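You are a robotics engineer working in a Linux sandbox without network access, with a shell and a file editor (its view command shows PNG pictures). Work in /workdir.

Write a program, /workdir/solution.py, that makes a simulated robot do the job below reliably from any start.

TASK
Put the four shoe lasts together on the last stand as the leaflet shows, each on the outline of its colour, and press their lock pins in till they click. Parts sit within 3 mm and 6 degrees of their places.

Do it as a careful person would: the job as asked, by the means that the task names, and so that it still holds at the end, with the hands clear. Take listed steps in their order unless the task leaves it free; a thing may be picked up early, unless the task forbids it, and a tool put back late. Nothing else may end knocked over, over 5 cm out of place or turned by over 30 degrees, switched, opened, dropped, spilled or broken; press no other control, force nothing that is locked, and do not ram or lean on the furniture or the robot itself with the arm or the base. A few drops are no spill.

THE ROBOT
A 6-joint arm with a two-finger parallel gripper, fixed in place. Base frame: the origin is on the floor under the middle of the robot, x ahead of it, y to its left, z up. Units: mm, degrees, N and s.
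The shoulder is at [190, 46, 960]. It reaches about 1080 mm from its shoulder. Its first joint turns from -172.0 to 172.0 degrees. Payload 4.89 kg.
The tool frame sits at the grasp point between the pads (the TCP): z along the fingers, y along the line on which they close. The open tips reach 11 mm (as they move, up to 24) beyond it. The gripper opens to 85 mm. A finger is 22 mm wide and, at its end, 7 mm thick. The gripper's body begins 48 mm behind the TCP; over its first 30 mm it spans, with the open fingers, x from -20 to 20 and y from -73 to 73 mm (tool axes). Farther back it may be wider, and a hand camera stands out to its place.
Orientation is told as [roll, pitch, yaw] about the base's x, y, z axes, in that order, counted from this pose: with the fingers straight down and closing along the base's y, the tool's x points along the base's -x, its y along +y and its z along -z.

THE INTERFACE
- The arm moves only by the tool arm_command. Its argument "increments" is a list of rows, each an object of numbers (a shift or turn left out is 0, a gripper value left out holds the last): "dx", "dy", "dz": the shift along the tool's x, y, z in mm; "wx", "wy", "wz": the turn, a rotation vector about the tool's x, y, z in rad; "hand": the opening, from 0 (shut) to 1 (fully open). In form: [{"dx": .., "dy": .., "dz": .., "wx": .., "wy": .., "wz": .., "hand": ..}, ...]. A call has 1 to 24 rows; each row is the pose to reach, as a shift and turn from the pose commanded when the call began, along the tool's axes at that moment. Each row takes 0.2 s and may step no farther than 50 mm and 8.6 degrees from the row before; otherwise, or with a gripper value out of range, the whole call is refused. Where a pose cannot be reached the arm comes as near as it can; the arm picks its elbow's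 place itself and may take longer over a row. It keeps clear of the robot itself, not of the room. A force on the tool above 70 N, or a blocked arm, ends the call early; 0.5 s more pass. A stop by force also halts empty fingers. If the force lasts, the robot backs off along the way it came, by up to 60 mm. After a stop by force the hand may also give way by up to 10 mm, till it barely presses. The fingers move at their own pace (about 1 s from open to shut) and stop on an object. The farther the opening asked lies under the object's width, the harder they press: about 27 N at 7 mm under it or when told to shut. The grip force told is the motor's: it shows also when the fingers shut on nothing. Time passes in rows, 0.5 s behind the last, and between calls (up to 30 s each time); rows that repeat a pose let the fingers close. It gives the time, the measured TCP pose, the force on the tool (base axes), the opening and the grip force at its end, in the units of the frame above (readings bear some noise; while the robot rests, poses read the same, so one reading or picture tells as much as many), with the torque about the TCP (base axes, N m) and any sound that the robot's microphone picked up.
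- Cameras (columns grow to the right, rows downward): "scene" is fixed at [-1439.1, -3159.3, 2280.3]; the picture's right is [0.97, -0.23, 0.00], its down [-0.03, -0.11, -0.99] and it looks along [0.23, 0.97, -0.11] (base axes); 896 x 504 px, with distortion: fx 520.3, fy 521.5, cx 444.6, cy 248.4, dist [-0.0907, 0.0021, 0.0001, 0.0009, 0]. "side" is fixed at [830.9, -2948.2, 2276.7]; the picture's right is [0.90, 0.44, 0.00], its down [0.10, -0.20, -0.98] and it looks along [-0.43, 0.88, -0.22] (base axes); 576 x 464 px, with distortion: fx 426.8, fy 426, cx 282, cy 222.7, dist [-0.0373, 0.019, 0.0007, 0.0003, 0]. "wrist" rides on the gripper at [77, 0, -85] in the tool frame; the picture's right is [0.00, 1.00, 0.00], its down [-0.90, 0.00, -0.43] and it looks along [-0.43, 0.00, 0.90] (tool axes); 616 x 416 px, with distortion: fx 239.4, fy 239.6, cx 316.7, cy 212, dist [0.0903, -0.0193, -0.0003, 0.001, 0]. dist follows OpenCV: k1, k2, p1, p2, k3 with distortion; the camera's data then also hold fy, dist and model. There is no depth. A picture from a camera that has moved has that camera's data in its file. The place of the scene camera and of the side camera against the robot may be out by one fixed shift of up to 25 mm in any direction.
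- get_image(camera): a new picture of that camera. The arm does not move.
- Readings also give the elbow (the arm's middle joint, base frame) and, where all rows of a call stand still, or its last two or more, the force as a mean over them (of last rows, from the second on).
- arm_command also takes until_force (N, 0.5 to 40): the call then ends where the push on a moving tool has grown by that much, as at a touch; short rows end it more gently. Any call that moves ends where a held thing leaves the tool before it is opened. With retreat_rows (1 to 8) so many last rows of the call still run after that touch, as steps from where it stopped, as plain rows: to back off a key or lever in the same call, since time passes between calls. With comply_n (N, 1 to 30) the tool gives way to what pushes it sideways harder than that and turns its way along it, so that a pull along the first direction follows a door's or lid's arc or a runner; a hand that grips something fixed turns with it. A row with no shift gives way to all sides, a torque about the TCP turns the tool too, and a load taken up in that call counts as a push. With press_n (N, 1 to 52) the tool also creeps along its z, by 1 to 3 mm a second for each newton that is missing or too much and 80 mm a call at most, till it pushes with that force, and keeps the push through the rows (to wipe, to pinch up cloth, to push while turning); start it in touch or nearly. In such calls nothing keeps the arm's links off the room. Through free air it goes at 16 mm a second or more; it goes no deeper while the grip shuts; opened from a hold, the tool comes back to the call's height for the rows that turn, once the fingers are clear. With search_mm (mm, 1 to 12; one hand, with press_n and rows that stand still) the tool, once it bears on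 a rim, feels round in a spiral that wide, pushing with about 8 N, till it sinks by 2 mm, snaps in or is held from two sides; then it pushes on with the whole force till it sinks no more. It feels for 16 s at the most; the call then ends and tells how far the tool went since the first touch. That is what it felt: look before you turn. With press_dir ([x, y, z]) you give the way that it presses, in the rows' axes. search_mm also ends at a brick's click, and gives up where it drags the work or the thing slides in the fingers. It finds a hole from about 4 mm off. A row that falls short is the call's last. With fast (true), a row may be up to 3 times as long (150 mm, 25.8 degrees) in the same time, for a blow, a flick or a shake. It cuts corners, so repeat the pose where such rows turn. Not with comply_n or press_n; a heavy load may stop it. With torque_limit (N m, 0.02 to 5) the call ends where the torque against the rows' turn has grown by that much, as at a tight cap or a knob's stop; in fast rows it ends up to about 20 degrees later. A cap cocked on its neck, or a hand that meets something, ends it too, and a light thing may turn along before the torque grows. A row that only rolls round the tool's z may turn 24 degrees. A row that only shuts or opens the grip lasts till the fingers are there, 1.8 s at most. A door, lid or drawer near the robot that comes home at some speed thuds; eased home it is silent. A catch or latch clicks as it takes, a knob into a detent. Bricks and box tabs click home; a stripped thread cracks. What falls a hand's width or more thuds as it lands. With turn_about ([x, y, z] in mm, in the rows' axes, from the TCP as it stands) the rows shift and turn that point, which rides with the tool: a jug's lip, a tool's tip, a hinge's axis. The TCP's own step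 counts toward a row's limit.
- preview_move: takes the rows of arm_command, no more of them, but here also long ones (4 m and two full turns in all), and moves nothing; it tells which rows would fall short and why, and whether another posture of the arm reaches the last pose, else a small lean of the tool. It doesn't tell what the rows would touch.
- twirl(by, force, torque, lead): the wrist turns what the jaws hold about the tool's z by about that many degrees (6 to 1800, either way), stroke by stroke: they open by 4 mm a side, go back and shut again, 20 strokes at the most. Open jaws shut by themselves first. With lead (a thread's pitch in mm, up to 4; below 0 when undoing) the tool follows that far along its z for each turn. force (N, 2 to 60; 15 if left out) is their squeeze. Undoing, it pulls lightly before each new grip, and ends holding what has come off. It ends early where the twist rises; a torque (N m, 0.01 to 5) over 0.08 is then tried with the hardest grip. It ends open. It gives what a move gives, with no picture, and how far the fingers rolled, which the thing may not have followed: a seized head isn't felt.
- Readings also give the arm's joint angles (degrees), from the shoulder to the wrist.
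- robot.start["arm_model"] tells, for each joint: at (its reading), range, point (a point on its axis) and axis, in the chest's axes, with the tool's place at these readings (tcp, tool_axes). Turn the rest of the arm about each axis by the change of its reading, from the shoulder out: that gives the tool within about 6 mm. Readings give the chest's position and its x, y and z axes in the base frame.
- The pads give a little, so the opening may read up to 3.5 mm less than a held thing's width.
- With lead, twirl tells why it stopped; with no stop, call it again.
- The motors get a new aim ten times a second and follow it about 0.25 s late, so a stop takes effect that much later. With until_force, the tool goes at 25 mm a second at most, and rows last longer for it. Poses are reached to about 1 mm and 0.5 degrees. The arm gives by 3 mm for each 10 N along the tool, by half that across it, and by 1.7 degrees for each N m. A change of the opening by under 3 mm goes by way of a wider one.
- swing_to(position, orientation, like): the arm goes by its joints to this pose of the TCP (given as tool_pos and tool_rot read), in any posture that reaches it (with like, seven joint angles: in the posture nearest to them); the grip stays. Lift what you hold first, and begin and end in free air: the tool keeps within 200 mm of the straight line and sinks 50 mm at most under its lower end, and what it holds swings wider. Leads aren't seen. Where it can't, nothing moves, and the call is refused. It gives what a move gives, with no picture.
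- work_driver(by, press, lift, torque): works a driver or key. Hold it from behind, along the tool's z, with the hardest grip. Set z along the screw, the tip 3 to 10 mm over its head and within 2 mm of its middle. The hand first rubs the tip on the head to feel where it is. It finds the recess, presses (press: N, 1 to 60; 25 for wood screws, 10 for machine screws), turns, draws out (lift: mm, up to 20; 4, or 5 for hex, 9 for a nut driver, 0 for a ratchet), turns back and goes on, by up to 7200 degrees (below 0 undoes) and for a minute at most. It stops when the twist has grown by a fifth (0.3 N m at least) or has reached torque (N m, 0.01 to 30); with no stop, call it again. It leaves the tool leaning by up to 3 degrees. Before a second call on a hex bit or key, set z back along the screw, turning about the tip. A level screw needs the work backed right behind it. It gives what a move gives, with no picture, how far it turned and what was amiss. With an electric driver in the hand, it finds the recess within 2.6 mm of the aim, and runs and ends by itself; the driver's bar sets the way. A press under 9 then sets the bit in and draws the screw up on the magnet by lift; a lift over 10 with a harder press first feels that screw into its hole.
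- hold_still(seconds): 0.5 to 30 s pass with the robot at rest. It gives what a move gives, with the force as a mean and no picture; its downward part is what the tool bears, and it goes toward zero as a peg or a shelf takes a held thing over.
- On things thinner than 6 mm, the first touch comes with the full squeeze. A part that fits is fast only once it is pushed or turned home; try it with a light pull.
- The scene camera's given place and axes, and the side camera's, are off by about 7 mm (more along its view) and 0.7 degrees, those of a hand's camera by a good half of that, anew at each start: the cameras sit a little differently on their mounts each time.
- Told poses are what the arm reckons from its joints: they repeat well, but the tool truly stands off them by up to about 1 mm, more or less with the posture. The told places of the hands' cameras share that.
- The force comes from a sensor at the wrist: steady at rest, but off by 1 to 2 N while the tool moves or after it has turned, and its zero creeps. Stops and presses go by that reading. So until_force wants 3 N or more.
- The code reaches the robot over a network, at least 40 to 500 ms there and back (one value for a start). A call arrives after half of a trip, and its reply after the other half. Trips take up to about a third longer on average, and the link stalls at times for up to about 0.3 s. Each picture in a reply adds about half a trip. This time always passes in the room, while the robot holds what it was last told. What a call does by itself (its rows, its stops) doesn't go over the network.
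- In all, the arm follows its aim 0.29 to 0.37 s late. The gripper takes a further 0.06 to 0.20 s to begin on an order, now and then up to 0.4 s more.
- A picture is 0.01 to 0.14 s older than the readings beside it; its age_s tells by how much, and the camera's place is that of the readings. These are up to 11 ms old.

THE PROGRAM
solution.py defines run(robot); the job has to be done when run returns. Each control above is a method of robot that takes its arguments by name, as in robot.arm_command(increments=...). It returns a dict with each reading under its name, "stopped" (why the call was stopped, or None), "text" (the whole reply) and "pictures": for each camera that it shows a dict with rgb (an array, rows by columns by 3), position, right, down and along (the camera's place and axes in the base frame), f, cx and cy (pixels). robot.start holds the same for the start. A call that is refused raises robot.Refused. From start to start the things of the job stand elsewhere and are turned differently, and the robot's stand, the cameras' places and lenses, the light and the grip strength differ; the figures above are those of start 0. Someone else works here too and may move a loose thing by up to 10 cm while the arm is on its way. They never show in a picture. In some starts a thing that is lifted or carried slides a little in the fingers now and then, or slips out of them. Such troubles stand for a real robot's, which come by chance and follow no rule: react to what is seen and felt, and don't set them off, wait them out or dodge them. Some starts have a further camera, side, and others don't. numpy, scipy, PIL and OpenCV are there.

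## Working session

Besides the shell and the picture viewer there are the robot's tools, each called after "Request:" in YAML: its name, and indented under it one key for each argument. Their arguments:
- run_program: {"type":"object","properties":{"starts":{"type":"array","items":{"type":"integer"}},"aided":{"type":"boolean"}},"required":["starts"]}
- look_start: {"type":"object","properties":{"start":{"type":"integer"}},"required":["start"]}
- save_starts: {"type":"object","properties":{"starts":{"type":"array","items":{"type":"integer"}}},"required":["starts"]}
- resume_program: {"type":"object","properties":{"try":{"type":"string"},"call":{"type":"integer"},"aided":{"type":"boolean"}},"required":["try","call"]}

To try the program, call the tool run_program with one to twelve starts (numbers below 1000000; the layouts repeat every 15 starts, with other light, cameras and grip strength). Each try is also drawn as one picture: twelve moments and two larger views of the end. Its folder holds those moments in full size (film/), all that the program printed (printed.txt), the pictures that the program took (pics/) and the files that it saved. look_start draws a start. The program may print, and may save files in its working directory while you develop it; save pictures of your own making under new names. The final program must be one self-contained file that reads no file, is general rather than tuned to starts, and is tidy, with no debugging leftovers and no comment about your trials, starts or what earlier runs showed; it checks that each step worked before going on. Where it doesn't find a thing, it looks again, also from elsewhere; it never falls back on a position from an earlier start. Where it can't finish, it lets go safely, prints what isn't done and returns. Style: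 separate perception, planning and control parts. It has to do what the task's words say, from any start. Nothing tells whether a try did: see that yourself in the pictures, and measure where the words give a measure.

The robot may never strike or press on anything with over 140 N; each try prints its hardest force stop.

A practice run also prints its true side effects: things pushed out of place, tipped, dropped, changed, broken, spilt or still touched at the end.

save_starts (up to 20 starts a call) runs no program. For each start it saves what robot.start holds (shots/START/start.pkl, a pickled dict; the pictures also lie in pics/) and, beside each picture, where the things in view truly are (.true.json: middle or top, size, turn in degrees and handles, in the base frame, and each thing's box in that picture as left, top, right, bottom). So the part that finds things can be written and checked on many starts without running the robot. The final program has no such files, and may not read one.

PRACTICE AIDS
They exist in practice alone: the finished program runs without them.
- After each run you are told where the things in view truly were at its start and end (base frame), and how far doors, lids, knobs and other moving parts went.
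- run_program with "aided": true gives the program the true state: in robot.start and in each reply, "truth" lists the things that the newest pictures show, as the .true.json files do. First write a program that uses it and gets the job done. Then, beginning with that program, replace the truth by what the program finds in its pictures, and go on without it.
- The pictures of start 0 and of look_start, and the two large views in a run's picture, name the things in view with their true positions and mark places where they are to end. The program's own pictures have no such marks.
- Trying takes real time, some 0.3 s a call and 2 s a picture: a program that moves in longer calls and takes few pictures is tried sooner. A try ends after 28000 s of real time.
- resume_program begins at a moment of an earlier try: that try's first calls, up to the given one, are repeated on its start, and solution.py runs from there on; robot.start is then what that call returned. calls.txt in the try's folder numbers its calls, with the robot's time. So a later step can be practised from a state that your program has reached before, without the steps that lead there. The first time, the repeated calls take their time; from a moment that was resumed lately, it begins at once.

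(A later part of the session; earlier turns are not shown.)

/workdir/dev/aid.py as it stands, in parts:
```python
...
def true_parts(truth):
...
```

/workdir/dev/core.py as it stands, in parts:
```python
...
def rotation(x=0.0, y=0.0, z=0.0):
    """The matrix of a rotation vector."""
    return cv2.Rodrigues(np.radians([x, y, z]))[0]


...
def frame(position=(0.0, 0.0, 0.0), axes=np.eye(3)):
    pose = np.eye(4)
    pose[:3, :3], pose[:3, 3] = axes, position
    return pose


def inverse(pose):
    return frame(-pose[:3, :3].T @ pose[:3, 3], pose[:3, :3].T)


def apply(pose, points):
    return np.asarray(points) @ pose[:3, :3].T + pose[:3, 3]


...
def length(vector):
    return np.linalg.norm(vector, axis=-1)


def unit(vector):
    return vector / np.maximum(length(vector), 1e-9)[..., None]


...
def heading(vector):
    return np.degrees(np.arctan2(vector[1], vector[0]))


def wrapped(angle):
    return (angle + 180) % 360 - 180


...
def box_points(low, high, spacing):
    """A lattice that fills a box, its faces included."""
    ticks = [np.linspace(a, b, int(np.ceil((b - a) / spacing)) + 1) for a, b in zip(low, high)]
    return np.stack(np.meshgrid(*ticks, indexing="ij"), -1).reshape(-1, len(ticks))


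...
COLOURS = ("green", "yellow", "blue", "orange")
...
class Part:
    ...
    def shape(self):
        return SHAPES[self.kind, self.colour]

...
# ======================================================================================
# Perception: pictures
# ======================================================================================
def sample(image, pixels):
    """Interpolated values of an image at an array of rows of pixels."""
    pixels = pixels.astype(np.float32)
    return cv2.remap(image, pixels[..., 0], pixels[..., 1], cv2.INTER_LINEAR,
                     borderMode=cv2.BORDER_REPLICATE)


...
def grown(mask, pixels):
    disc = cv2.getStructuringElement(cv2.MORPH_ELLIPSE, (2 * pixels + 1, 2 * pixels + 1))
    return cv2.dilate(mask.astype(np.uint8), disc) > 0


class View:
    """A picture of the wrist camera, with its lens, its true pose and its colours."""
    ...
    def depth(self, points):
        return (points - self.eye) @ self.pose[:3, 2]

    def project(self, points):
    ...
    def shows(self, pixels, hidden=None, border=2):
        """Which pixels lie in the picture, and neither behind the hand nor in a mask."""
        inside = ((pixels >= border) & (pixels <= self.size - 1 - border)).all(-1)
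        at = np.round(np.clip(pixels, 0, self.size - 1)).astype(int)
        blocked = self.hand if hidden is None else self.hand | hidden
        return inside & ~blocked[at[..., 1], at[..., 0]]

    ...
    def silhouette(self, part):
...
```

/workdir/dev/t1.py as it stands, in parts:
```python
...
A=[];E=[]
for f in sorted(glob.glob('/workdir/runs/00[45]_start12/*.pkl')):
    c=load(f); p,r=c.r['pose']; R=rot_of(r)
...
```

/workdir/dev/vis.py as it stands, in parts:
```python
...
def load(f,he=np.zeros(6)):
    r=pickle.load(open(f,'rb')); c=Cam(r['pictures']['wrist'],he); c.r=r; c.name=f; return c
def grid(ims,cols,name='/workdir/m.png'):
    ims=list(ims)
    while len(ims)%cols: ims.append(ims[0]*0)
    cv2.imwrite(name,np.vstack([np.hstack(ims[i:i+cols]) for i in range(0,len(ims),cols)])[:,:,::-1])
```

Request:
run_program:
  starts: [49,50,51,52,53,54,55,56,57,58,59]
  aided: true

```text
start 49: the program ran to its end; ended at 74 s after 42 calls; force stops 0; side effects: none; picture: runs/010_start49/film.png
truly, at the start (base frame, mm): green last heel middle [844.0, 233.0, 774.0], turned -86.0 degrees; green last forepart middle [749.0, -279.0, 751.0], turned -141.0 degrees; green instep block middle [879.0, 127.0, 763.0], turned 81.0 degrees; yellow last heel middle [552.0, -240.0, 774.0], turned 66.0 degrees; yellow last forepart middle [943.0, 429.0, 751.0], turned 88.0 degrees; yellow instep block middle [809.0, -461.0, 763.0], turned -45.0 degrees; blue last heel middle [552.0, 451.0, 774.0], turned 106.0 degrees; blue last forepart middle [669.0, -437.0, 751.0], turned -79.0 degrees; blue instep block middle [847.0, 327.0, 763.0], turned 38.0 degrees; orange last heel middle [939.0, -233.0, 774.0], turned -111.0 degrees; orange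 last forepart middle [632.0, 305.0, 751.0], turned 178.0 degrees; orange instep block middle [1033.0, -254.0, 763.0], turned -119.0 degrees; lock pin middle [617.0, 96.0, 755.0], turned 49.0 degrees; lock pin middle [630.0, 193.0, 755.0], turned 25.0 degrees; lock pin middle [564.0, 175.0, 755.0], turned -147.0 degrees; lock pin middle [894.0, 41.0, 755.0], turned 137.0 degrees
truly, at the end (base frame, mm): green last heel middle [844.0, 233.0, 774.0], turned -86.0 degrees; green last forepart middle [749.0, -279.0, 751.0], turned -141.0 degrees; green instep block middle [879.0, 127.0, 763.0], turned 81.0 degrees; yellow last heel middle [552.0, -240.0, 774.0], turned 66.0 degrees; yellow last forepart middle [943.0, 429.0, 751.0], turned 88.0 degrees; yellow instep block middle [809.0, -461.0, 763.0], turned -45.0 degrees; blue last heel middle [552.0, 451.0, 774.0], turned 106.0 degrees; blue last forepart middle [669.0, -437.0, 751.0], turned -79.0 degrees; blue instep block middle [847.0, 327.0, 763.0], turned 38.0 degrees; orange last heel middle [939.0, -233.0, 774.0], turned -111.0 degrees; orange last forepart middle [632.0, 305.0, 751.0], turned 178.0 degrees; orange instep block middle [1033.0, -254.0, 763.0], turned -119.0 degrees; lock pin middle [617.0, 96.0, 755.0], turned 49.0 degrees; lock pin middle [630.0, 193.0, 755.0], turned 25.0 degrees; lock pin middle [564.0, 175.0, 755.0], turned -147.0 degrees; lock pin middle [894.0, 41.0, 755.0], turned 137.0 degrees
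first -12 [765.08  13.26 758.25] -179.90586496259826
mount [-0.37 -0.71  5.22] [0.4  0.31 0.14] stand [764.85  15.52 752.55] -179.89206150656364 [-0.05 -0.09]

start 50: the program ran to its end; ended at 74 s after 40 calls; force stops 0; side effects: none; picture: runs/010_start50/film.png
truly, at the start (base frame, mm): green last heel middle [603.0, 252.0, 774.0], turned -177.0 degrees; green last forepart middle [712.0, -467.0, 751.0], turned 162.0 degrees; green instep block middle [865.0, 205.0, 763.0], turned -135.0 degrees; yellow last heel middle [541.0, -251.0, 774.0], turned 64.0 degrees; yellow last forepart middle [699.0, 171.0, 751.0], turned -171.0 degrees; yellow instep block middle [594.0, -441.0, 763.0], turned -8.0 degrees; blue last heel middle [891.0, 80.0, 774.0], turned 59.0 degrees; blue last forepart middle [616.0, -632.0, 751.0], turned -46.0 degrees; blue instep block middle [925.0, 325.0, 763.0], turned 23.0 degrees; orange last heel middle [671.0, -369.0, 774.0], turned -6.0 degrees; orange last forepart middle [714.0, 406.0, 751.0], turned 144.0 degrees; orange instep block middle [848.0, -381.0, 763.0], turned -27.0 degrees; lock pin middle [782.0, 62.0, 755.0], turned -34.0 degrees; lock pin middle [608.0, -124.0, 756.0], turned -5.0 degrees
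truly, at the end (base frame, mm): green last heel middle [603.0, 252.0, 774.0], turned -177.0 degrees; green last forepart middle [712.0, -467.0, 751.0], turned 162.0 degrees; green instep block middle [865.0, 205.0, 763.0], turned -135.0 degrees; yellow last heel middle [541.0, -251.0, 774.0], turned 64.0 degrees; yellow last forepart middle [699.0, 171.0, 751.0], turned -171.0 degrees; yellow instep block middle [594.0, -441.0, 763.0], turned -8.0 degrees; blue last heel middle [891.0, 80.0, 774.0], turned 59.0 degrees; blue last forepart middle [616.0, -632.0, 751.0], turned -46.0 degrees; blue instep block middle [925.0, 325.0, 763.0], turned 23.0 degrees; orange last heel middle [671.0, -369.0, 774.0], turned -6.0 degrees; orange last forepart middle [714.0, 406.0, 751.0], turned 144.0 degrees; orange instep block middle [848.0, -381.0, 763.0], turned -27.0 degrees; lock pin middle [782.0, 62.0, 755.0], turned -34.0 degrees; lock pin middle [533.0, 176.0, 755.0], turned -122.0 degrees; pin block middle [586.0, -86.0, 749.0], turned -99.0 degrees
first -12 [ 768.74 -134.35  744.32] -179.58552595431192
mount [ 1.56 -1.   -8.92] [-0.24 -0.39  0.32] stand [ 764.2  -134.91  752.18] 179.93009842930516 [ 0.   -0.11]
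skip 600 -90

start 51: the program ran to its end; ended at 69 s after 41 calls; force stops 0; side effects: none; picture: runs/010_start51/film.png
truly, at the start (base frame, mm): green last heel middle [758.0, 231.0, 774.0], turned 93.0 degrees; green last forepart middle [808.0, -295.0, 751.0], turned -10.0 degrees; green instep block middle [851.0, 422.0, 763.0], turned -15.0 degrees; yellow last heel middle [801.0, -393.0, 774.0], turned -35.0 degrees; yellow last forepart middle [881.0, 172.0, 751.0], turned 152.0 degrees; yellow instep block middle [541.0, -390.0, 763.0], turned -96.0 degrees; blue last heel middle [685.0, 375.0, 774.0], turned 70.0 degrees; blue last forepart middle [779.0, -575.0, 751.0], turned 44.0 degrees; blue instep block middle [589.0, 374.0, 763.0], turned 90.0 degrees; orange last heel middle [872.0, -158.0, 774.0], turned 172.0 degrees; orange last forepart middle [661.0, 205.0, 751.0], turned -51.0 degrees; orange instep block middle [640.0, -427.0, 763.0], turned 30.0 degrees; lock pin middle [621.0, -327.0, 755.0], turned 22.0 degrees; lock pin middle [622.0, 50.0, 755.0], turned 43.0 degrees; lock pin middle [892.0, -9.0, 755.0], turned -81.0 degrees; lock pin middle [549.0, 64.0, 755.0], turned -40.0 degrees
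truly, at the end (base frame, mm): green last heel middle [758.0, 231.0, 774.0], turned 93.0 degrees; green last forepart middle [808.0, -295.0, 751.0], turned -10.0 degrees; green instep block middle [851.0, 422.0, 763.0], turned -15.0 degrees; yellow last heel middle [801.0, -393.0, 774.0], turned -35.0 degrees; yellow last forepart middle [881.0, 172.0, 751.0], turned 152.0 degrees; yellow instep block middle [541.0, -390.0, 763.0], turned -96.0 degrees; blue last heel middle [685.0, 375.0, 774.0], turned 70.0 degrees; blue last forepart middle [779.0, -575.0, 751.0], turned 44.0 degrees; blue instep block middle [589.0, 374.0, 763.0], turned 90.0 degrees; orange last heel middle [872.0, -158.0, 774.0], turned 172.0 degrees; orange last forepart middle [661.0, 205.0, 751.0], turned -51.0 degrees; orange instep block middle [640.0, -427.0, 763.0], turned 30.0 degrees; lock pin middle [621.0, -327.0, 755.0], turned 22.0 degrees; lock pin middle [622.0, 50.0, 755.0], turned 43.0 degrees; lock pin middle [892.0, -9.0, 755.0], turned -81.0 degrees; lock pin middle [549.0, 64.0, 755.0], turned -40.0 degrees
first -12 [762.5  -86.71 747.87] 179.75829514724327
mount [ 2.79  2.4  -2.67] [-0.22 -0.1  -0.32] stand [764.57 -85.01 752.06] 179.9275147754256 [ 0.04 -0.08]
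skip 600 -90

start 52: the program ran to its end; ended at 61 s after 36 calls; force stops 0; side effects: none; picture: runs/010_start52/film.png
truly, at the start (base frame, mm): green last heel middle [564.0, 200.0, 774.0], turned -74.0 degrees; green last forepart middle [571.0, -329.0, 751.0], turned -115.0 degrees; green instep block middle [960.0, 125.0, 763.0], turned -50.0 degrees; yellow last heel middle [941.0, -480.0, 774.0], turned -106.0 degrees; yellow last forepart middle [614.0, 357.0, 751.0], turned 41.0 degrees; yellow instep block middle [888.0, -583.0, 763.0], turned -82.0 degrees; blue last heel middle [801.0, 114.0, 774.0], turned -7.0 degrees; blue last forepart middle [655.0, -575.0, 751.0], turned -26.0 degrees; blue instep block middle [768.0, 317.0, 763.0], turned 122.0 degrees; orange last heel middle [706.0, -398.0, 774.0], turned 23.0 degrees; orange last forepart middle [584.0, 66.0, 751.0], turned 125.0 degrees; orange instep block middle [796.0, -502.0, 763.0], turned -9.0 degrees; lock pin middle [869.0, -59.0, 755.0], turned -63.0 degrees; lock pin middle [617.0, -138.0, 755.0], turned -176.0 degrees
truly, at the end (base frame, mm): green last heel middle [564.0, 200.0, 774.0], turned -74.0 degrees; green last forepart middle [571.0, -329.0, 751.0], turned -115.0 degrees; green instep block middle [960.0, 125.0, 763.0], turned -50.0 degrees; yellow last heel middle [941.0, -480.0, 774.0], turned -106.0 degrees; yellow last forepart middle [614.0, 357.0, 751.0], turned 41.0 degrees; yellow instep block middle [888.0, -583.0, 763.0], turned -82.0 degrees; blue last heel middle [801.0, 114.0, 774.0], turned -7.0 degrees; blue last forepart middle [655.0, -575.0, 751.0], turned -26.0 degrees; blue instep block middle [768.0, 317.0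, 763.0], turned 122.0 degrees; orange last heel middle [706.0, -398.0, 774.0], turned 23.0 degrees; orange last forepart middle [584.0, 66.0, 751.0], turned 125.0 degrees; orange instep block middle [796.0, -502.0, 763.0], turned -9.0 degrees; lock pin middle [831.0, -396.0, 755.0], turned -93.0 degrees; lock pin middle [602.0, -458.0, 755.0], turned -84.0 degrees; filter hood middle [675.0, -770.0, 751.0], turned 0.0 degrees; pin block middle [570.0, -135.0, 749.0], turned -90.0 degrees
first -12 [ 759.06 -130.17  753.55] -179.28080675176537
mount [-4.19  4.17  4.66] [-0.04 -0.01  0.95] stand [ 764.52 -135.29  752.28] 179.96617268229375 [-0.05  0.  ]
skip 600 -90

start 53: the program ran to its end; ended at 87 s after 42 calls; force stops 0; side effects: none; picture: runs/010_start53/film.png
truly, at the start (base frame, mm): green last heel middle [789.0, 507.0, 774.0], turned -47.0 degrees; green last forepart middle [889.0, -87.0, 751.0], turned -89.0 degrees; green instep block middle [895.0, 275.0, 763.0], turned 112.0 degrees; yellow last heel middle [667.0, -280.0, 774.0], turned -128.0 degrees; yellow last forepart middle [695.0, 296.0, 751.0], turned 104.0 degrees; yellow instep block middle [1001.0, -320.0, 763.0], turned 112.0 degrees; blue last heel middle [698.0, 198.0, 774.0], turned 171.0 degrees; blue last forepart middle [683.0, -422.0, 751.0], turned -147.0 degrees; blue instep block middle [808.0, 350.0, 763.0], turned 103.0 degrees; orange last heel middle [587.0, -236.0, 774.0], turned -22.0 degrees; orange last forepart middle [541.0, 202.0, 751.0], turned -170.0 degrees; orange instep block middle [799.0, -372.0, 763.0], turned -67.0 degrees; lock pin middle [528.0, -14.0, 755.0], turned 111.0 degrees; lock pin middle [518.0, -135.0, 755.0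], turned -22.0 degrees; lock pin middle [730.0, -286.0, 755.0], turned 128.0 degrees; lock pin middle [601.0, 114.0, 755.0], turned -168.0 degrees
truly, at the end (base frame, mm): green last heel middle [789.0, 507.0, 774.0], turned -47.0 degrees; green last forepart middle [889.0, -87.0, 751.0], turned -89.0 degrees; green instep block middle [895.0, 275.0, 763.0], turned 112.0 degrees; yellow last heel middle [667.0, -280.0, 774.0], turned -128.0 degrees; yellow last forepart middle [695.0, 296.0, 751.0], turned 104.0 degrees; yellow instep block middle [1001.0, -320.0, 763.0], turned 112.0 degrees; blue last heel middle [698.0, 198.0, 774.0], turned 171.0 degrees; blue last forepart middle [683.0, -422.0, 751.0], turned -147.0 degrees; blue instep block middle [808.0, 350.0, 763.0], turned 103.0 degrees; orange last heel middle [587.0, -236.0, 774.0], turned -22.0 degrees; orange last forepart middle [541.0, 202.0, 751.0], turned -170.0 degrees; orange instep block middle [799.0, -372.0, 763.0], turned -67.0 degrees; lock pin middle [528.0, -14.0, 755.0], turned 111.0 degrees; lock pin middle [518.0, -135.0, 755.0], turned -22.0 degrees; lock pin middle [730.0, -286.0, 755.0], turned 128.0 degrees; lock pin middle [601.0, 114.0, 755.0], turned -168.0 degrees
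first -12 [770.43 -34.82 746.81] -179.69294407412454
mount [ 0.3  -2.59 -8.37] [-0.07 -0.24  0.19] stand [764.56 -34.83 752.21] 179.98047151534539 [ 0.03 -0.02]
skip 600 -90

start 54: the program ran to its end; ended at 89 s after 44 calls; force stops 0; side effects: none; picture: runs/010_start54/film.png
truly, at the start (base frame, mm): green last heel middle [815.0, 230.0, 774.0], turned -130.0 degrees; green last forepart middle [898.0, -329.0, 751.0], turned -51.0 degrees; green instep block middle [723.0, 221.0, 763.0], turned 65.0 degrees; yellow last heel middle [868.0, -96.0, 774.0], turned -101.0 degrees; yellow last forepart middle [852.0, 56.0, 751.0], turned -90.0 degrees; yellow instep block middle [765.0, -455.0, 763.0], turned 153.0 degrees; blue last heel middle [693.0, 505.0, 774.0], turned -80.0 degrees; blue last forepart middle [588.0, -440.0, 751.0], turned 179.0 degrees; blue instep block middle [802.0, 325.0, 763.0], turned -173.0 degrees; orange last heel middle [648.0, -347.0, 774.0], turned -11.0 degrees; orange last forepart middle [597.0, 201.0, 751.0], turned 15.0 degrees; orange instep block middle [875.0, -450.0, 763.0], turned -2.0 degrees; lock pin middle [567.0, -37.0, 755.0], turned 106.0 degrees; lock pin middle [550.0, -191.0, 755.0], turned 27.0 degrees; lock pin middle [776.0, -296.0, 755.0], turned -51.0 degrees; lock pin middle [604.0, -231.0, 755.0], turned 151.0 degrees
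truly, at the end (base frame, mm): green last heel middle [815.0, 230.0, 774.0], turned -130.0 degrees; green last forepart middle [898.0, -329.0, 751.0], turned -51.0 degrees; green instep block middle [723.0, 221.0, 763.0], turned 65.0 degrees; yellow last heel middle [868.0, -96.0, 774.0], turned -101.0 degrees; yellow last forepart middle [852.0, 56.0, 751.0], turned -90.0 degrees; yellow instep block middle [765.0, -455.0, 763.0], turned 153.0 degrees; blue last heel middle [693.0, 505.0, 774.0], turned -80.0 degrees; blue last forepart middle [588.0, -440.0, 751.0], turned 179.0 degrees; blue instep block middle [802.0, 325.0, 763.0], turned -173.0 degrees; orange last heel middle [648.0, -347.0, 774.0], turned -11.0 degrees; orange last forepart middle [597.0, 201.0, 751.0], turned 15.0 degrees; orange instep block middle [875.0, -450.0, 763.0], turned -2.0 degrees; lock pin middle [567.0, -37.0, 755.0], turned 106.0 degrees; lock pin middle [550.0, -191.0, 755.0], turned 27.0 degrees; lock pin middle [776.0, -296.0, 755.0], turned -51.0 degrees; lock pin middle [604.0, -231.0, 755.0], turned 151.0 degrees
first -12 [762.62 -40.78 751.82] 179.62201455982895
mount [3.99 1.03 0.15] [-0.15  0.15 -0.42] stand [764.85 -36.09 752.39] -179.97615330508083 [-0.08  0.07]
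skip 600 -90

start 55: the program ran to its end; ended at 91 s after 43 calls; force stops 0; side effects: none; picture: runs/010_start55/film.png
truly, at the start (base frame, mm): green last heel middle [754.0, 247.0, 774.0], turned 75.0 degrees; green last forepart middle [696.0, -443.0, 751.0], turned 145.0 degrees; green instep block middle [769.0, 164.0, 763.0], turned -94.0 degrees; yellow last heel middle [772.0, -708.0, 774.0], turned 9.0 degrees; yellow last forepart middle [524.0, 148.0, 751.0], turned -72.0 degrees; yellow instep block middle [863.0, -574.0, 763.0], turned 94.0 degrees; blue last heel middle [792.0, -22.0, 774.0], turned -41.0 degrees; blue last forepart middle [714.0, -556.0, 751.0], turned 6.0 degrees; blue instep block middle [646.0, 43.0, 763.0], turned -180.0 degrees; orange last heel middle [796.0, -385.0, 774.0], turned -86.0 degrees; orange last forepart middle [855.0, 160.0, 751.0], turned 85.0 degrees; orange instep block middle [989.0, -548.0, 763.0], turned -32.0 degrees; lock pin middle [549.0, -342.0, 755.0], turned 82.0 degrees; lock pin middle [542.0, -524.0, 755.0], turned 44.0 degrees; lock pin middle [813.0, -200.0, 755.0], turned -118.0 degrees; pin block middle [520.0, -185.0, 749.0], turned -90.0 degrees
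truly, at the end (base frame, mm): green last heel middle [754.0, 247.0, 774.0], turned 75.0 degrees; green last forepart middle [696.0, -443.0, 751.0], turned 145.0 degrees; green instep block middle [769.0, 164.0, 763.0], turned -94.0 degrees; yellow last heel middle [772.0, -708.0, 774.0], turned 9.0 degrees; yellow last forepart middle [524.0, 148.0, 751.0], turned -72.0 degrees; yellow instep block middle [863.0, -574.0, 763.0], turned 94.0 degrees; blue last heel middle [792.0, -22.0, 774.0], turned -41.0 degrees; blue last forepart middle [714.0, -556.0, 751.0], turned 6.0 degrees; blue instep block middle [646.0, 43.0, 763.0], turned -180.0 degrees; orange last heel middle [796.0, -385.0, 774.0], turned -86.0 degrees; orange last forepart middle [855.0, 160.0, 751.0], turned 85.0 degrees; orange instep block middle [989.0, -548.0, 763.0], turned -32.0 degrees; lock pin middle [770.0, 46.0, 755.0], turned -136.0 degrees; last leaflet middle [985.0, -210.0, 873.0], turned -98.0 degrees; pin block middle [520.0, -185.0, 749.0], turned -90.0 degrees
first -12 [ 711.12 -187.98  753.21] -179.888168131312
mount [ 5.68 -0.91  2.26] [-0.25 -0.27  0.07] stand [ 714.01 -184.64  751.94] 179.91687954392106 [ 0.02 -0.03]
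skip 600 -90

start 56: the program ran to its end; ended at 85 s after 40 calls; force stops 0; side effects: none; picture: runs/010_start56/film.png
truly, at the start (base frame, mm): green last heel middle [915.0, 131.0, 774.0], turned -64.0 degrees; green last forepart middle [907.0, -127.0, 751.0], turned 77.0 degrees; green instep block middle [657.0, 30.0, 763.0], turned -37.0 degrees; yellow last heel middle [909.0, -445.0, 774.0], turned 112.0 degrees; yellow last forepart middle [641.0, 321.0, 751.0], turned -151.0 degrees; yellow instep block middle [755.0, -591.0, 763.0], turned 173.0 degrees; blue last heel middle [888.0, 54.0, 774.0], turned -69.0 degrees; blue last forepart middle [702.0, -463.0, 751.0], turned 150.0 degrees; blue instep block middle [938.0, 225.0, 763.0], turned -97.0 degrees; orange last heel middle [828.0, -423.0, 774.0], turned 13.0 degrees; orange last forepart middle [739.0, 171.0, 751.0], turned -153.0 degrees; orange instep block middle [961.0, -564.0, 763.0], turned -47.0 degrees; lock pin middle [613.0, 144.0, 755.0], turned 26.0 degrees; lock pin middle [578.0, 71.0, 755.0], turned -159.0 degrees; lock pin middle [736.0, -351.0, 755.0], turned -178.0 degrees; lock pin middle [655.0, -186.0, 755.0], turned -31.0 degrees
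truly, at the end (base frame, mm): green last heel middle [915.0, 131.0, 774.0], turned -64.0 degrees; green last forepart middle [907.0, -127.0, 751.0], turned 77.0 degrees; green instep block middle [657.0, 30.0, 763.0], turned -37.0 degrees; yellow last heel middle [909.0, -445.0, 774.0], turned 112.0 degrees; yellow last forepart middle [641.0, 321.0, 751.0], turned -151.0 degrees; yellow instep block middle [755.0, -591.0, 763.0], turned 173.0 degrees; blue last heel middle [888.0, 54.0, 774.0], turned -69.0 degrees; blue last forepart middle [702.0, -463.0, 751.0], turned 150.0 degrees; blue instep block middle [938.0, 225.0, 763.0], turned -97.0 degrees; orange last heel middle [828.0, -423.0, 774.0], turned 13.0 degrees; orange last forepart middle [739.0, 171.0, 751.0], turned -153.0 degrees; orange instep block middle [961.0, -564.0, 763.0], turned -47.0 degrees; lock pin middle [613.0, 144.0, 755.0], turned 26.0 degrees; lock pin middle [578.0, 71.0, 755.0], turned -159.0 degrees; lock pin middle [655.0, -186.0, 755.0], turned -31.0 degrees; pin block middle [620.0, -135.0, 749.0], turned -90.0 degrees
first -12 [ 812.22 -134.48  757.75] 179.99080608524125
mount [ 1.36 -4.51  5.02] [-0.23 -0.06  0.01] stand [ 813.4  -133.81  752.62] 179.9537732319136 [ 0.06 -0.1 ]
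skip 430 -90
skip 600 -90

start 57: the program ran to its end; ended at 67 s after 40 calls; force stops 0; side effects: none; picture: runs/010_start57/film.png
truly, at the start (base frame, mm): green last heel middle [523.0, 240.0, 774.0], turned -53.0 degrees; green last forepart middle [952.0, -467.0, 751.0], turned 78.0 degrees; green instep block middle [823.0, 278.0, 763.0], turned -174.0 degrees; yellow last heel middle [748.0, -406.0, 774.0], turned 87.0 degrees; yellow last forepart middle [738.0, 422.0, 751.0], turned 180.0 degrees; yellow instep block middle [716.0, -325.0, 763.0], turned 58.0 degrees; blue last heel middle [542.0, 322.0, 774.0], turned 40.0 degrees; blue last forepart middle [613.0, -509.0, 751.0], turned -98.0 degrees; blue instep block middle [725.0, 163.0, 763.0], turned 143.0 degrees; orange last heel middle [510.0, -372.0, 774.0], turned -116.0 degrees; orange last forepart middle [538.0, 141.0, 751.0], turned 4.0 degrees; orange instep block middle [715.0, -518.0, 763.0], turned 44.0 degrees; lock pin middle [510.0, -297.0, 755.0], turned 99.0 degrees; lock pin middle [576.0, -271.0, 755.0], turned -21.0 degrees; lock pin middle [629.0, -403.0, 755.0], turned -107.0 degrees; lock pin middle [803.0, -266.0, 755.0], turned 76.0 degrees
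truly, at the end (base frame, mm): green last heel middle [523.0, 240.0, 774.0], turned -53.0 degrees; green last forepart middle [952.0, -467.0, 751.0], turned 78.0 degrees; green instep block middle [823.0, 278.0, 763.0], turned -174.0 degrees; yellow last heel middle [748.0, -406.0, 774.0], turned 87.0 degrees; yellow last forepart middle [738.0, 422.0, 751.0], turned 180.0 degrees; yellow instep block middle [716.0, -325.0, 763.0], turned 58.0 degrees; blue last heel middle [542.0, 322.0, 774.0], turned 40.0 degrees; blue last forepart middle [613.0, -509.0, 751.0], turned -98.0 degrees; blue instep block middle [725.0, 163.0, 763.0], turned 143.0 degrees; orange last heel middle [510.0, -372.0, 774.0], turned -116.0 degrees; orange last forepart middle [538.0, 141.0, 751.0], turned 4.0 degrees; orange instep block middle [715.0, -518.0, 763.0], turned 44.0 degrees; lock pin middle [576.0, -271.0, 755.0], turned -21.0 degrees; lock pin middle [629.0, -403.0, 755.0], turned -107.0 degrees; lock pin middle [803.0, -266.0, 755.0], turned 76.0 degrees; filter hood middle [625.0, -720.0, 751.0], turned 0.0 degrees
first -12 [712.46 -87.38 745.58] -179.89371773097363
mount [ 2.07  3.01 -5.32] [-0.22 -0.03  0.17] stand [713.93 -85.23 752.38] 179.9436416638563 [0. 0.]
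skip 600 -90

start 58: the program ran to its end; ended at 78 s after 40 calls; force stops 0; side effects: none; picture: runs/010_start58/film.png
truly, at the start (base frame, mm): green last heel middle [800.0, 421.0, 774.0], turned 101.0 degrees; green last forepart middle [613.0, -270.0, 751.0], turned 112.0 degrees; green instep block middle [1016.0, 195.0, 763.0], turned -73.0 degrees; yellow last heel middle [953.0, -289.0, 774.0], turned 56.0 degrees; yellow last forepart middle [930.0, 385.0, 751.0], turned 176.0 degrees; yellow instep block middle [805.0, -351.0, 763.0], turned 89.0 degrees; blue last heel middle [815.0, 167.0, 774.0], turned -163.0 degrees; blue last forepart middle [656.0, -469.0, 751.0], turned 154.0 degrees; blue instep block middle [926.0, -19.0, 763.0], turned 121.0 degrees; orange last heel middle [593.0, -373.0, 774.0], turned 68.0 degrees; orange last forepart middle [652.0, 164.0, 751.0], turned 44.0 degrees; orange instep block middle [912.0, -507.0, 763.0], turned 98.0 degrees; lock pin middle [799.0, 248.0, 755.0], turned -99.0 degrees; lock pin middle [563.0, -160.0, 755.0], turned 79.0 degrees; lock pin middle [875.0, -129.0, 755.0], turned -95.0 degrees; pin block middle [620.0, -85.0, 749.0], turned -90.0 degrees
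truly, at the end (base frame, mm): green last heel middle [800.0, 421.0, 774.0], turned 101.0 degrees; green last forepart middle [613.0, -270.0, 751.0], turned 112.0 degrees; green instep block middle [1016.0, 195.0, 763.0], turned -73.0 degrees; yellow last heel middle [953.0, -289.0, 774.0], turned 56.0 degrees; yellow last forepart middle [930.0, 385.0, 751.0], turned 176.0 degrees; yellow instep block middle [805.0, -351.0, 763.0], turned 89.0 degrees; blue last heel middle [815.0, 167.0, 774.0], turned -163.0 degrees; blue last forepart middle [656.0, -469.0, 751.0], turned 154.0 degrees; blue instep block middle [926.0, -19.0, 763.0], turned 121.0 degrees; orange last heel middle [593.0, -373.0, 774.0], turned 68.0 degrees; orange last forepart middle [652.0, 164.0, 751.0], turned 44.0 degrees; orange instep block middle [912.0, -507.0, 763.0], turned 98.0 degrees; lock pin middle [799.0, 248.0, 755.0], turned -99.0 degrees; lock pin middle [753.0, 168.0, 755.0], turned -24.0 degrees; pin block middle [620.0, -85.0, 749.0], turned -90.0 degrees
first -12 [818.96 -87.32 747.56] 179.84151721584766
mount [ 2.54  1.27 -6.89] [ 0.24 -0.09 -0.33] stand [814.81 -84.3  752.26] -179.939827719594 [-0.04 -0.08]
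skip 600 -90

start 59: the program ran to its end; ended at 65 s after 38 calls; force stops 0; side effects: none; picture: runs/010_start59/film.png
truly, at the start (base frame, mm): green last heel middle [697.0, 221.0, 774.0], turned -49.0 degrees; green last forepart middle [703.0, -677.0, 751.0], turned -170.0 degrees; green instep block middle [880.0, 156.0, 763.0], turned -85.0 degrees; yellow last heel middle [661.0, -435.0, 774.0], turned -70.0 degrees; yellow last forepart middle [537.0, 183.0, 751.0], turned 161.0 degrees; yellow instep block middle [655.0, -524.0, 763.0], turned 44.0 degrees; blue last heel middle [834.0, 70.0, 774.0], turned 111.0 degrees; blue last forepart middle [541.0, -563.0, 751.0], turned -108.0 degrees; blue instep block middle [745.0, 130.0, 763.0], turned -14.0 degrees; orange last heel middle [801.0, -365.0, 774.0], turned -166.0 degrees; orange last forepart middle [700.0, 401.0, 751.0], turned -34.0 degrees; orange instep block middle [907.0, -507.0, 763.0], turned 178.0 degrees; lock pin middle [510.0, 40.0, 755.0], turned -176.0 degrees; lock pin middle [784.0, -246.0, 755.0], turned 61.0 degrees; lock pin middle [658.0, 65.0, 755.0], turned -11.0 degrees; lock pin middle [830.0, -83.0, 755.0], turned 81.0 degrees
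truly, at the end (base frame, mm): green last heel middle [697.0, 221.0, 774.0], turned -49.0 degrees; green last forepart middle [703.0, -677.0, 751.0], turned -170.0 degrees; green instep block middle [880.0, 156.0, 763.0], turned -85.0 degrees; yellow last heel middle [661.0, -435.0, 774.0], turned -70.0 degrees; yellow last forepart middle [537.0, 183.0, 751.0], turned 161.0 degrees; yellow instep block middle [655.0, -524.0, 763.0], turned 44.0 degrees; blue last heel middle [834.0, 70.0, 774.0], turned 111.0 degrees; blue last forepart middle [541.0, -563.0, 751.0], turned -108.0 degrees; blue instep block middle [745.0, 130.0, 763.0], turned -14.0 degrees; orange last heel middle [801.0, -365.0, 774.0], turned -166.0 degrees; orange last forepart middle [700.0, 401.0, 751.0], turned -34.0 degrees; orange instep block middle [907.0, -507.0, 763.0], turned 178.0 degrees; lock pin middle [510.0, 40.0, 755.0], turned -176.0 degrees; lock pin middle [784.0, -246.0, 755.0], turned 61.0 degrees; lock pin middle [658.0, 65.0, 755.0], turned -11.0 degrees; lock pin middle [830.0, -83.0, 755.0], turned 81.0 degrees
first -12 [ 714.35 -129.92  755.39] 179.95191933870805
mount [-2.71 -1.67  2.38] [-0.02 -0.22 -0.41] stand [ 713.66 -134.39  752.28] -179.86823068401603 [ 0.05 -0.02]
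skip 600 -90
```

```bash
cd /workdir/dev && cat > data.py <<'E'
from core import *
import pickle,glob,time,re
exec(open('/workdir/dev/aid.py').read())
from vis import grid
def load_run(n):
    d=sorted(glob.glob(f'/workdir/runs/*_start{n}'))[-1] if isinstance(n,int) else '/workdir/runs/'+n
    e,stand=pickle.load(open(d+'/cal.pk','rb')); views=[]
    for f in sorted(glob.glob(d+'/*.pkl')):
        r=pickle.load(open(f,'rb')); v=View(r['pictures']['wrist'],r['gap'],e); v.name=f.split('/')[-1][:-4]; v.truth=r['truth']; v.r=r; views.append(v)
    things={}
    for v in views:
        for t in v.truth:
            if not any(k[0]==t['name'] and length(np.subtract(k[1],t['centre']))<4 for k in things): things[t['name'],tuple(t['centre'])]=t
    return stand,views,list(things.values())
E
cat > t7.py <<'E'
from data import *
allp=[];ims=[]
for n in range(45,60):
    stand,views,things=load_run(n); I=inverse(stand); out=[]
    for t in things:
        c=apply(I,t['centre'])
        if t['name'] in('last leaflet','pin block'): out.append((t['name'][:4],c[:2].round().tolist(),round(wrapped(t['yaw']-heading(stand[:3,0])-90))))
        elif 'last' in t['name'] or 'instep' in t['name'] or t['name']=='lock pin':
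            allp.append(c)
            if t['tilt']: out.append(('TILT',t['name'],t['tilt'],c.round().tolist()))
        elif 'lamp' not in t['name']: out.append((t['name'],c[:2].round().tolist()))
    print(n,sum(t['name']=='lock pin' for t in things),out)
    if n in (46,48,49,57):
        xs=np.arange(-520,400,2.); ys=np.arange(-700,1100,2.)
        P=apply(stand,np.stack(np.broadcast_arrays(xs[:,None],ys[None],-12.),-1)); best=np.full(P.shape[:2],-1.); im=np.zeros(P.shape,np.uint8)
        for v in views:
            px=v.project(P); q=unit(v.eye-P)[...,2]*v.shows(px)*(v.depth(P)>50); m=q>np.maximum(best,0.1); im[m]=sample(v.rgb,px)[m]; best=np.maximum(best,q)
        im[(xs%100==0)[:,None]&(ys%20==0)[None]]=(255,0,0); im[(xs%20==0)[:,None]&(ys%100==0)[None]]=(255,0,0)
        ims.append(im)
print(np.min(allp,0),np.max(allp,0)); grid(ims,2)
E
python t7.py
```

```text
45 4 [('TILT', 'lock pin', 35, [21.0, 188.0, 3.0]), ('last', [-283.0, -1.0], -10), ('pin ', [194.0, -1.0], 0), ('filter hood', [88.0, 634.0])]
46 4 []
47 4 []
48 4 [('pin ', [194.0, 0.0], 0), ('last', [-224.0, -78.0], -2), ('filter hood', [89.0, 635.0])]
49 4 [('last', [-280.0, -19.0], 5), ('pin ', [195.0, 0.0], 0), ('filter hood', [91.0, 635.0])]
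50 4 [('pin ', [178.0, -49.0], -9), ('last', [-289.0, 14.0], 5), ('filter hood', [88.0, 635.0])]
51 4 []
52 4 [('pin ', [195.0, -0.0], 0), ('last', [-271.0, 60.0], 6), ('filter hood', [89.0, 635.0])]
53 4 []
54 4 [('last', [-256.0, -45.0], 0), ('pin ', [174.0, -35.0], 5)]
55 4 [('last', [-271.0, 25.0], -8), ('pin ', [194.0, 1.0], 0), ('filter hood', [88.0, 635.0])]
56 4 [('TILT', 'green instep block', 1, [157.0, -164.0, 10.0]), ('last', [-254.0, -86.0], -1), ('pin ', [193.0, 1.0], 0), ('filter hood', [88.0, 636.0])]
57 4 []
58 4 [('last', [-297.0, 30.0], -5), ('pin ', [195.0, 1.0], 0), ('filter hood', [90.0, 636.0])]
59 4 []
[-277.13 -541.84   -2.58] [251.89 542.58  22.45]
```

View /workdir/m.png

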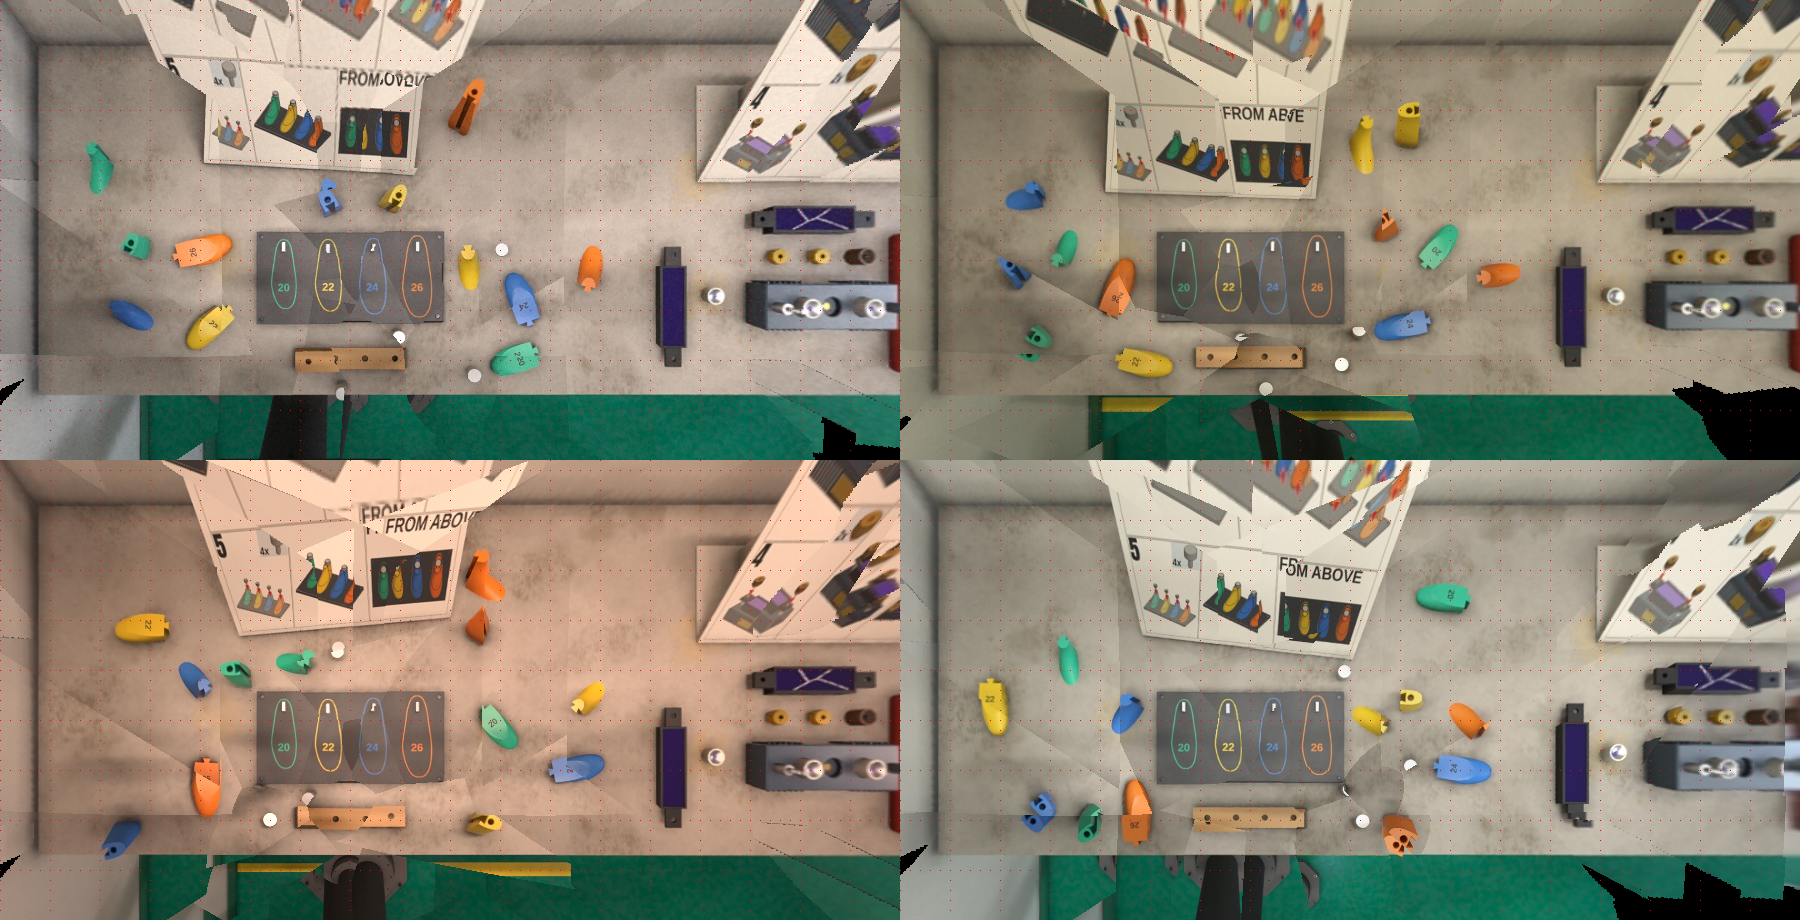

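```bash
cd /workdir/dev && cat > t8.py <<'E'
from data import *
ims=[]
for n in (45,49,55):
    stand,views,things=load_run(n)
    t=[t for t in things if t['name']=='last leaflet'][0]
    L=frame((*t['centre'][:2],740),rotation(z=t['yaw']-90))
    for v in [v for v in views if 'leaflet' in v.name][:1]+[views[4]]:
        u=np.arange(-230,230,.75); w=np.arange(320,-20,-.75); a=np.radians(62)
        P=apply(L,np.stack(np.broadcast_arrays(96.5-w[:,None]*np.cos(a),u[None],2+w[:,None]*np.sin(a)),-1))
        im=sample(v.rgb,v.project(P)); 
        im[((np.abs((w+25)%50-25)<.4)[:,None])&(np.abs((u+5)%10-5)<.4)[None]]=(255,0,0); im[((np.abs((w+5)%10-5)<.4)[:,None])&(np.abs((u+25)%50-25)<.4)[None]]=(255,0,0)
        ims.append(im)
grid(ims[::2]+ims[1::2],3)
for n in range(45,60):
    stand,views,things=load_run(n); parts=true_parts(things); out=[]
    for c in COLOURS+('wood','bench','stand'):
        H=[];S=[]
        for v in views[:14:2]:
            if c in COLOURS:
                m=np.zeros(v.grey.shape,bool)
                for p in parts:
                    if p.colour==c: m|=v.silhouette(p)
                m=~grown(~m,2)&~grown(v.hand,4); ch=v.chroma[m]; g=v.grey[m]
            else:
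                P=apply(stand,box_points(*{'wood':((185,-60,6),(190,40,6)),'bench':((-100,-500,-12),(200,-250,-12)),'stand':((0,-150,0),(100,150,0))}[c],5)); px=v.project(P); px=px[v.shows(px)].astype(int); ch=v.chroma[px[:,1],px[:,0]]; g=v.grey[px[:,1],px[:,0]]
            H.append(np.degrees(np.arctan2(ch[:,1],ch[:,0]))%360); S.append(length(ch)/g)
        H=np.concatenate(H);S=np.concatenate(S)
        out.append('%s h%d-%d s%.2f-%.2f'%(c[0],*np.percentile(H,[8,92]),*np.percentile(S,[8,92])) if c not in('bench','stand') else '%s %.2f'%(c[0],np.median(S)))
    print(n,' | '.join(out))
E
python t8.py
```

```text
45 g h163-170 s0.48-0.94 | y h46-54 s0.59-1.11 | b h215-220 s0.69-1.05 | o h20-27 s0.67-1.40 | w h31-34 s0.36-0.49 | b 0.03 | s 0.09
46 g h164-170 s0.62-0.92 | y h47-55 s0.58-1.15 | b h215-222 s0.67-1.03 | o h22-27 s0.74-1.20 | w h31-36 s0.41-0.49 | b 0.03 | s 0.09
47 g h161-169 s0.52-0.91 | y h48-56 s0.62-1.09 | b h215-220 s0.72-1.00 | o h21-27 s0.62-1.19 | w h31-34 s0.31-0.56 | b 0.02 | s 0.11
48 g h158-169 s0.51-0.90 | y h48-53 s0.52-1.10 | b h217-220 s0.76-1.08 | o h21-27 s0.68-1.20 | w h30-35 s0.36-0.53 | b 0.03 | s 0.09
49 g h153-164 s0.60-0.92 | y h45-55 s0.63-1.25 | b h213-219 s0.58-0.93 | o h22-29 s0.54-1.27 | w h31-35 s0.46-0.60 | b 0.10 | s 0.01
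50 g h163-170 s0.50-0.87 | y h47-64 s0.47-1.05 | b h215-219 s0.62-0.96 | o h20-32 s0.54-1.22 | w h30-36 s0.26-0.46 | b 0.02 | s 0.09
51 g h163-169 s0.49-0.92 | y h48-52 s0.72-1.06 | b h215-219 s0.80-1.01 | o h20-26 s0.70-1.22 | w h31-34 s0.33-0.49 | b 0.02 | s 0.11
52 g h160-170 s0.58-1.02 | y h45-54 s0.73-1.16 | b h215-220 s0.57-1.04 | o h21-27 s0.74-1.25 | w h30-35 s0.30-0.49 | b 0.03 | s 0.09
53 g h166-174 s0.62-0.91 | y h47-62 s0.48-1.02 | b h210-220 s0.51-1.04 | o h20-33 s0.51-1.22 | w h31-35 s0.32-0.47 | b 0.02 | s 0.09
54 g h162-169 s0.55-0.94 | y h49-66 s0.61-1.07 | b h216-220 s0.61-1.00 | o h22-33 s0.59-1.18 | w h29-36 s0.15-0.48 | b 0.02 | s 0.09
55 g h164-170 s0.52-0.89 | y h49-63 s0.54-1.02 | b h214-219 s0.64-1.02 | o h21-32 s0.65-1.15 | w h31-34 s0.32-0.49 | b 0.02 | s 0.10
56 g h163-170 s0.55-0.91 | y h47-66 s0.51-1.11 | b h211-220 s0.58-1.00 | o h22-30 s0.41-1.18 | w h31-48 s0.20-0.47 | b 0.03 | s 0.09
57 g h164-170 s0.60-0.92 | y h47-54 s0.70-1.15 | b h215-219 s0.70-1.02 | o h22-27 s0.71-1.18 | w h31-34 s0.37-0.48 | b 0.02 | s 0.10
58 g h165-169 s0.66-0.93 | y h49-51 s0.72-1.05 | b h216-220 s0.62-1.05 | o h21-25 s0.81-1.16 | w h30-34 s0.34-0.48 | b 0.02 | s 0.11
59 g h164-170 s0.58-0.92 | y h48-59 s0.64-1.06 | b h215-219 s0.56-1.02 | o h21-32 s0.63-1.20 | w h32-34 s0.34-0.46 | b 0.02 | s 0.10
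```

View /workdir/m.png

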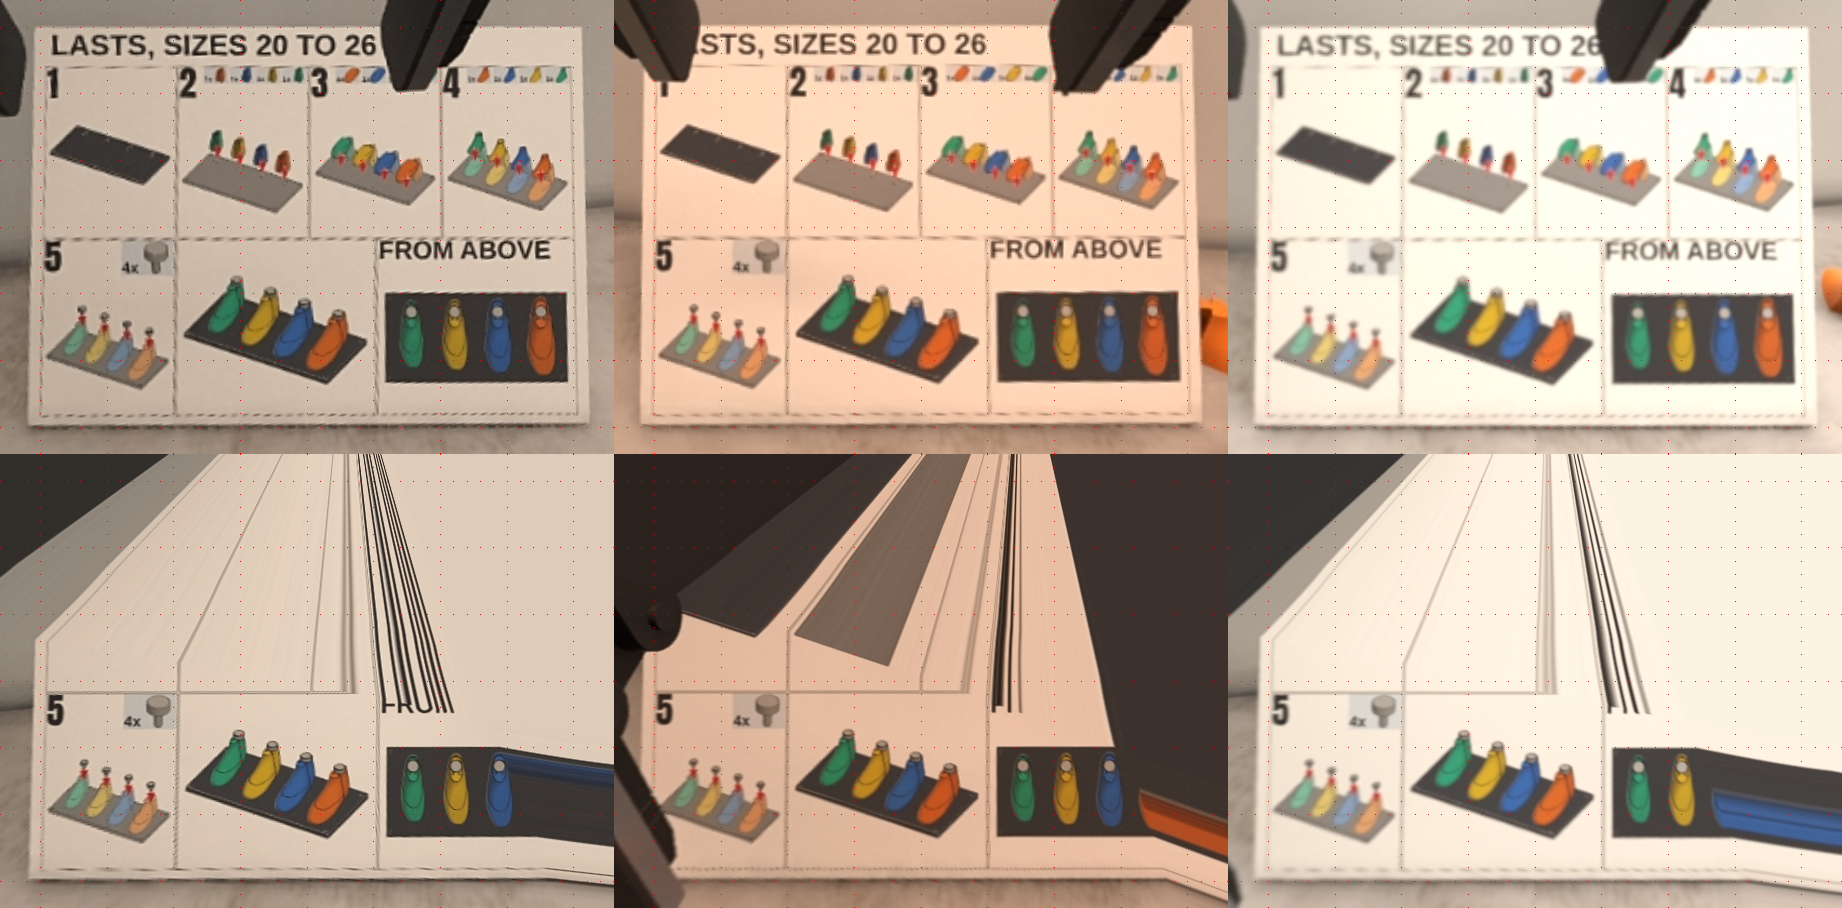

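```bash
cd /workdir/dev && cat > t9.py <<'E'
from data import *
ims=[]
for n in (45,50,53,56):
    stand,views,things=load_run(n)
    for t in [t for t in things if t['name']=='lock pin'][:3 if n!=45 else 4]:
        c=np.array(t['centre']); vs=[v for v in views if v.shows(v.project(c),border=12) and v.depth(c)>50]
        vs.sort(key=lambda v:length(v.eye-c)); row=[]
        for v in vs[:12:]:
            px=v.project(c); r=32*240/v.depth(c); g=np.linspace(-r,r,112)
            im=cv2.remap(v.rgb,(px[0]+g[None]+0*g[:,None]).astype('f4'),(px[1]+g[:,None]+0*g[None]).astype('f4'),cv2.INTER_CUBIC); cv2.putText(im,'%d'%length(v.eye-c),(2,10),0,.35,(255,0,0)); row.append(im)
        ims+=row+[row[0]*0]*(12-len(row))
grid(ims,12)
E
python t9.py
```

```text
(no output)
```

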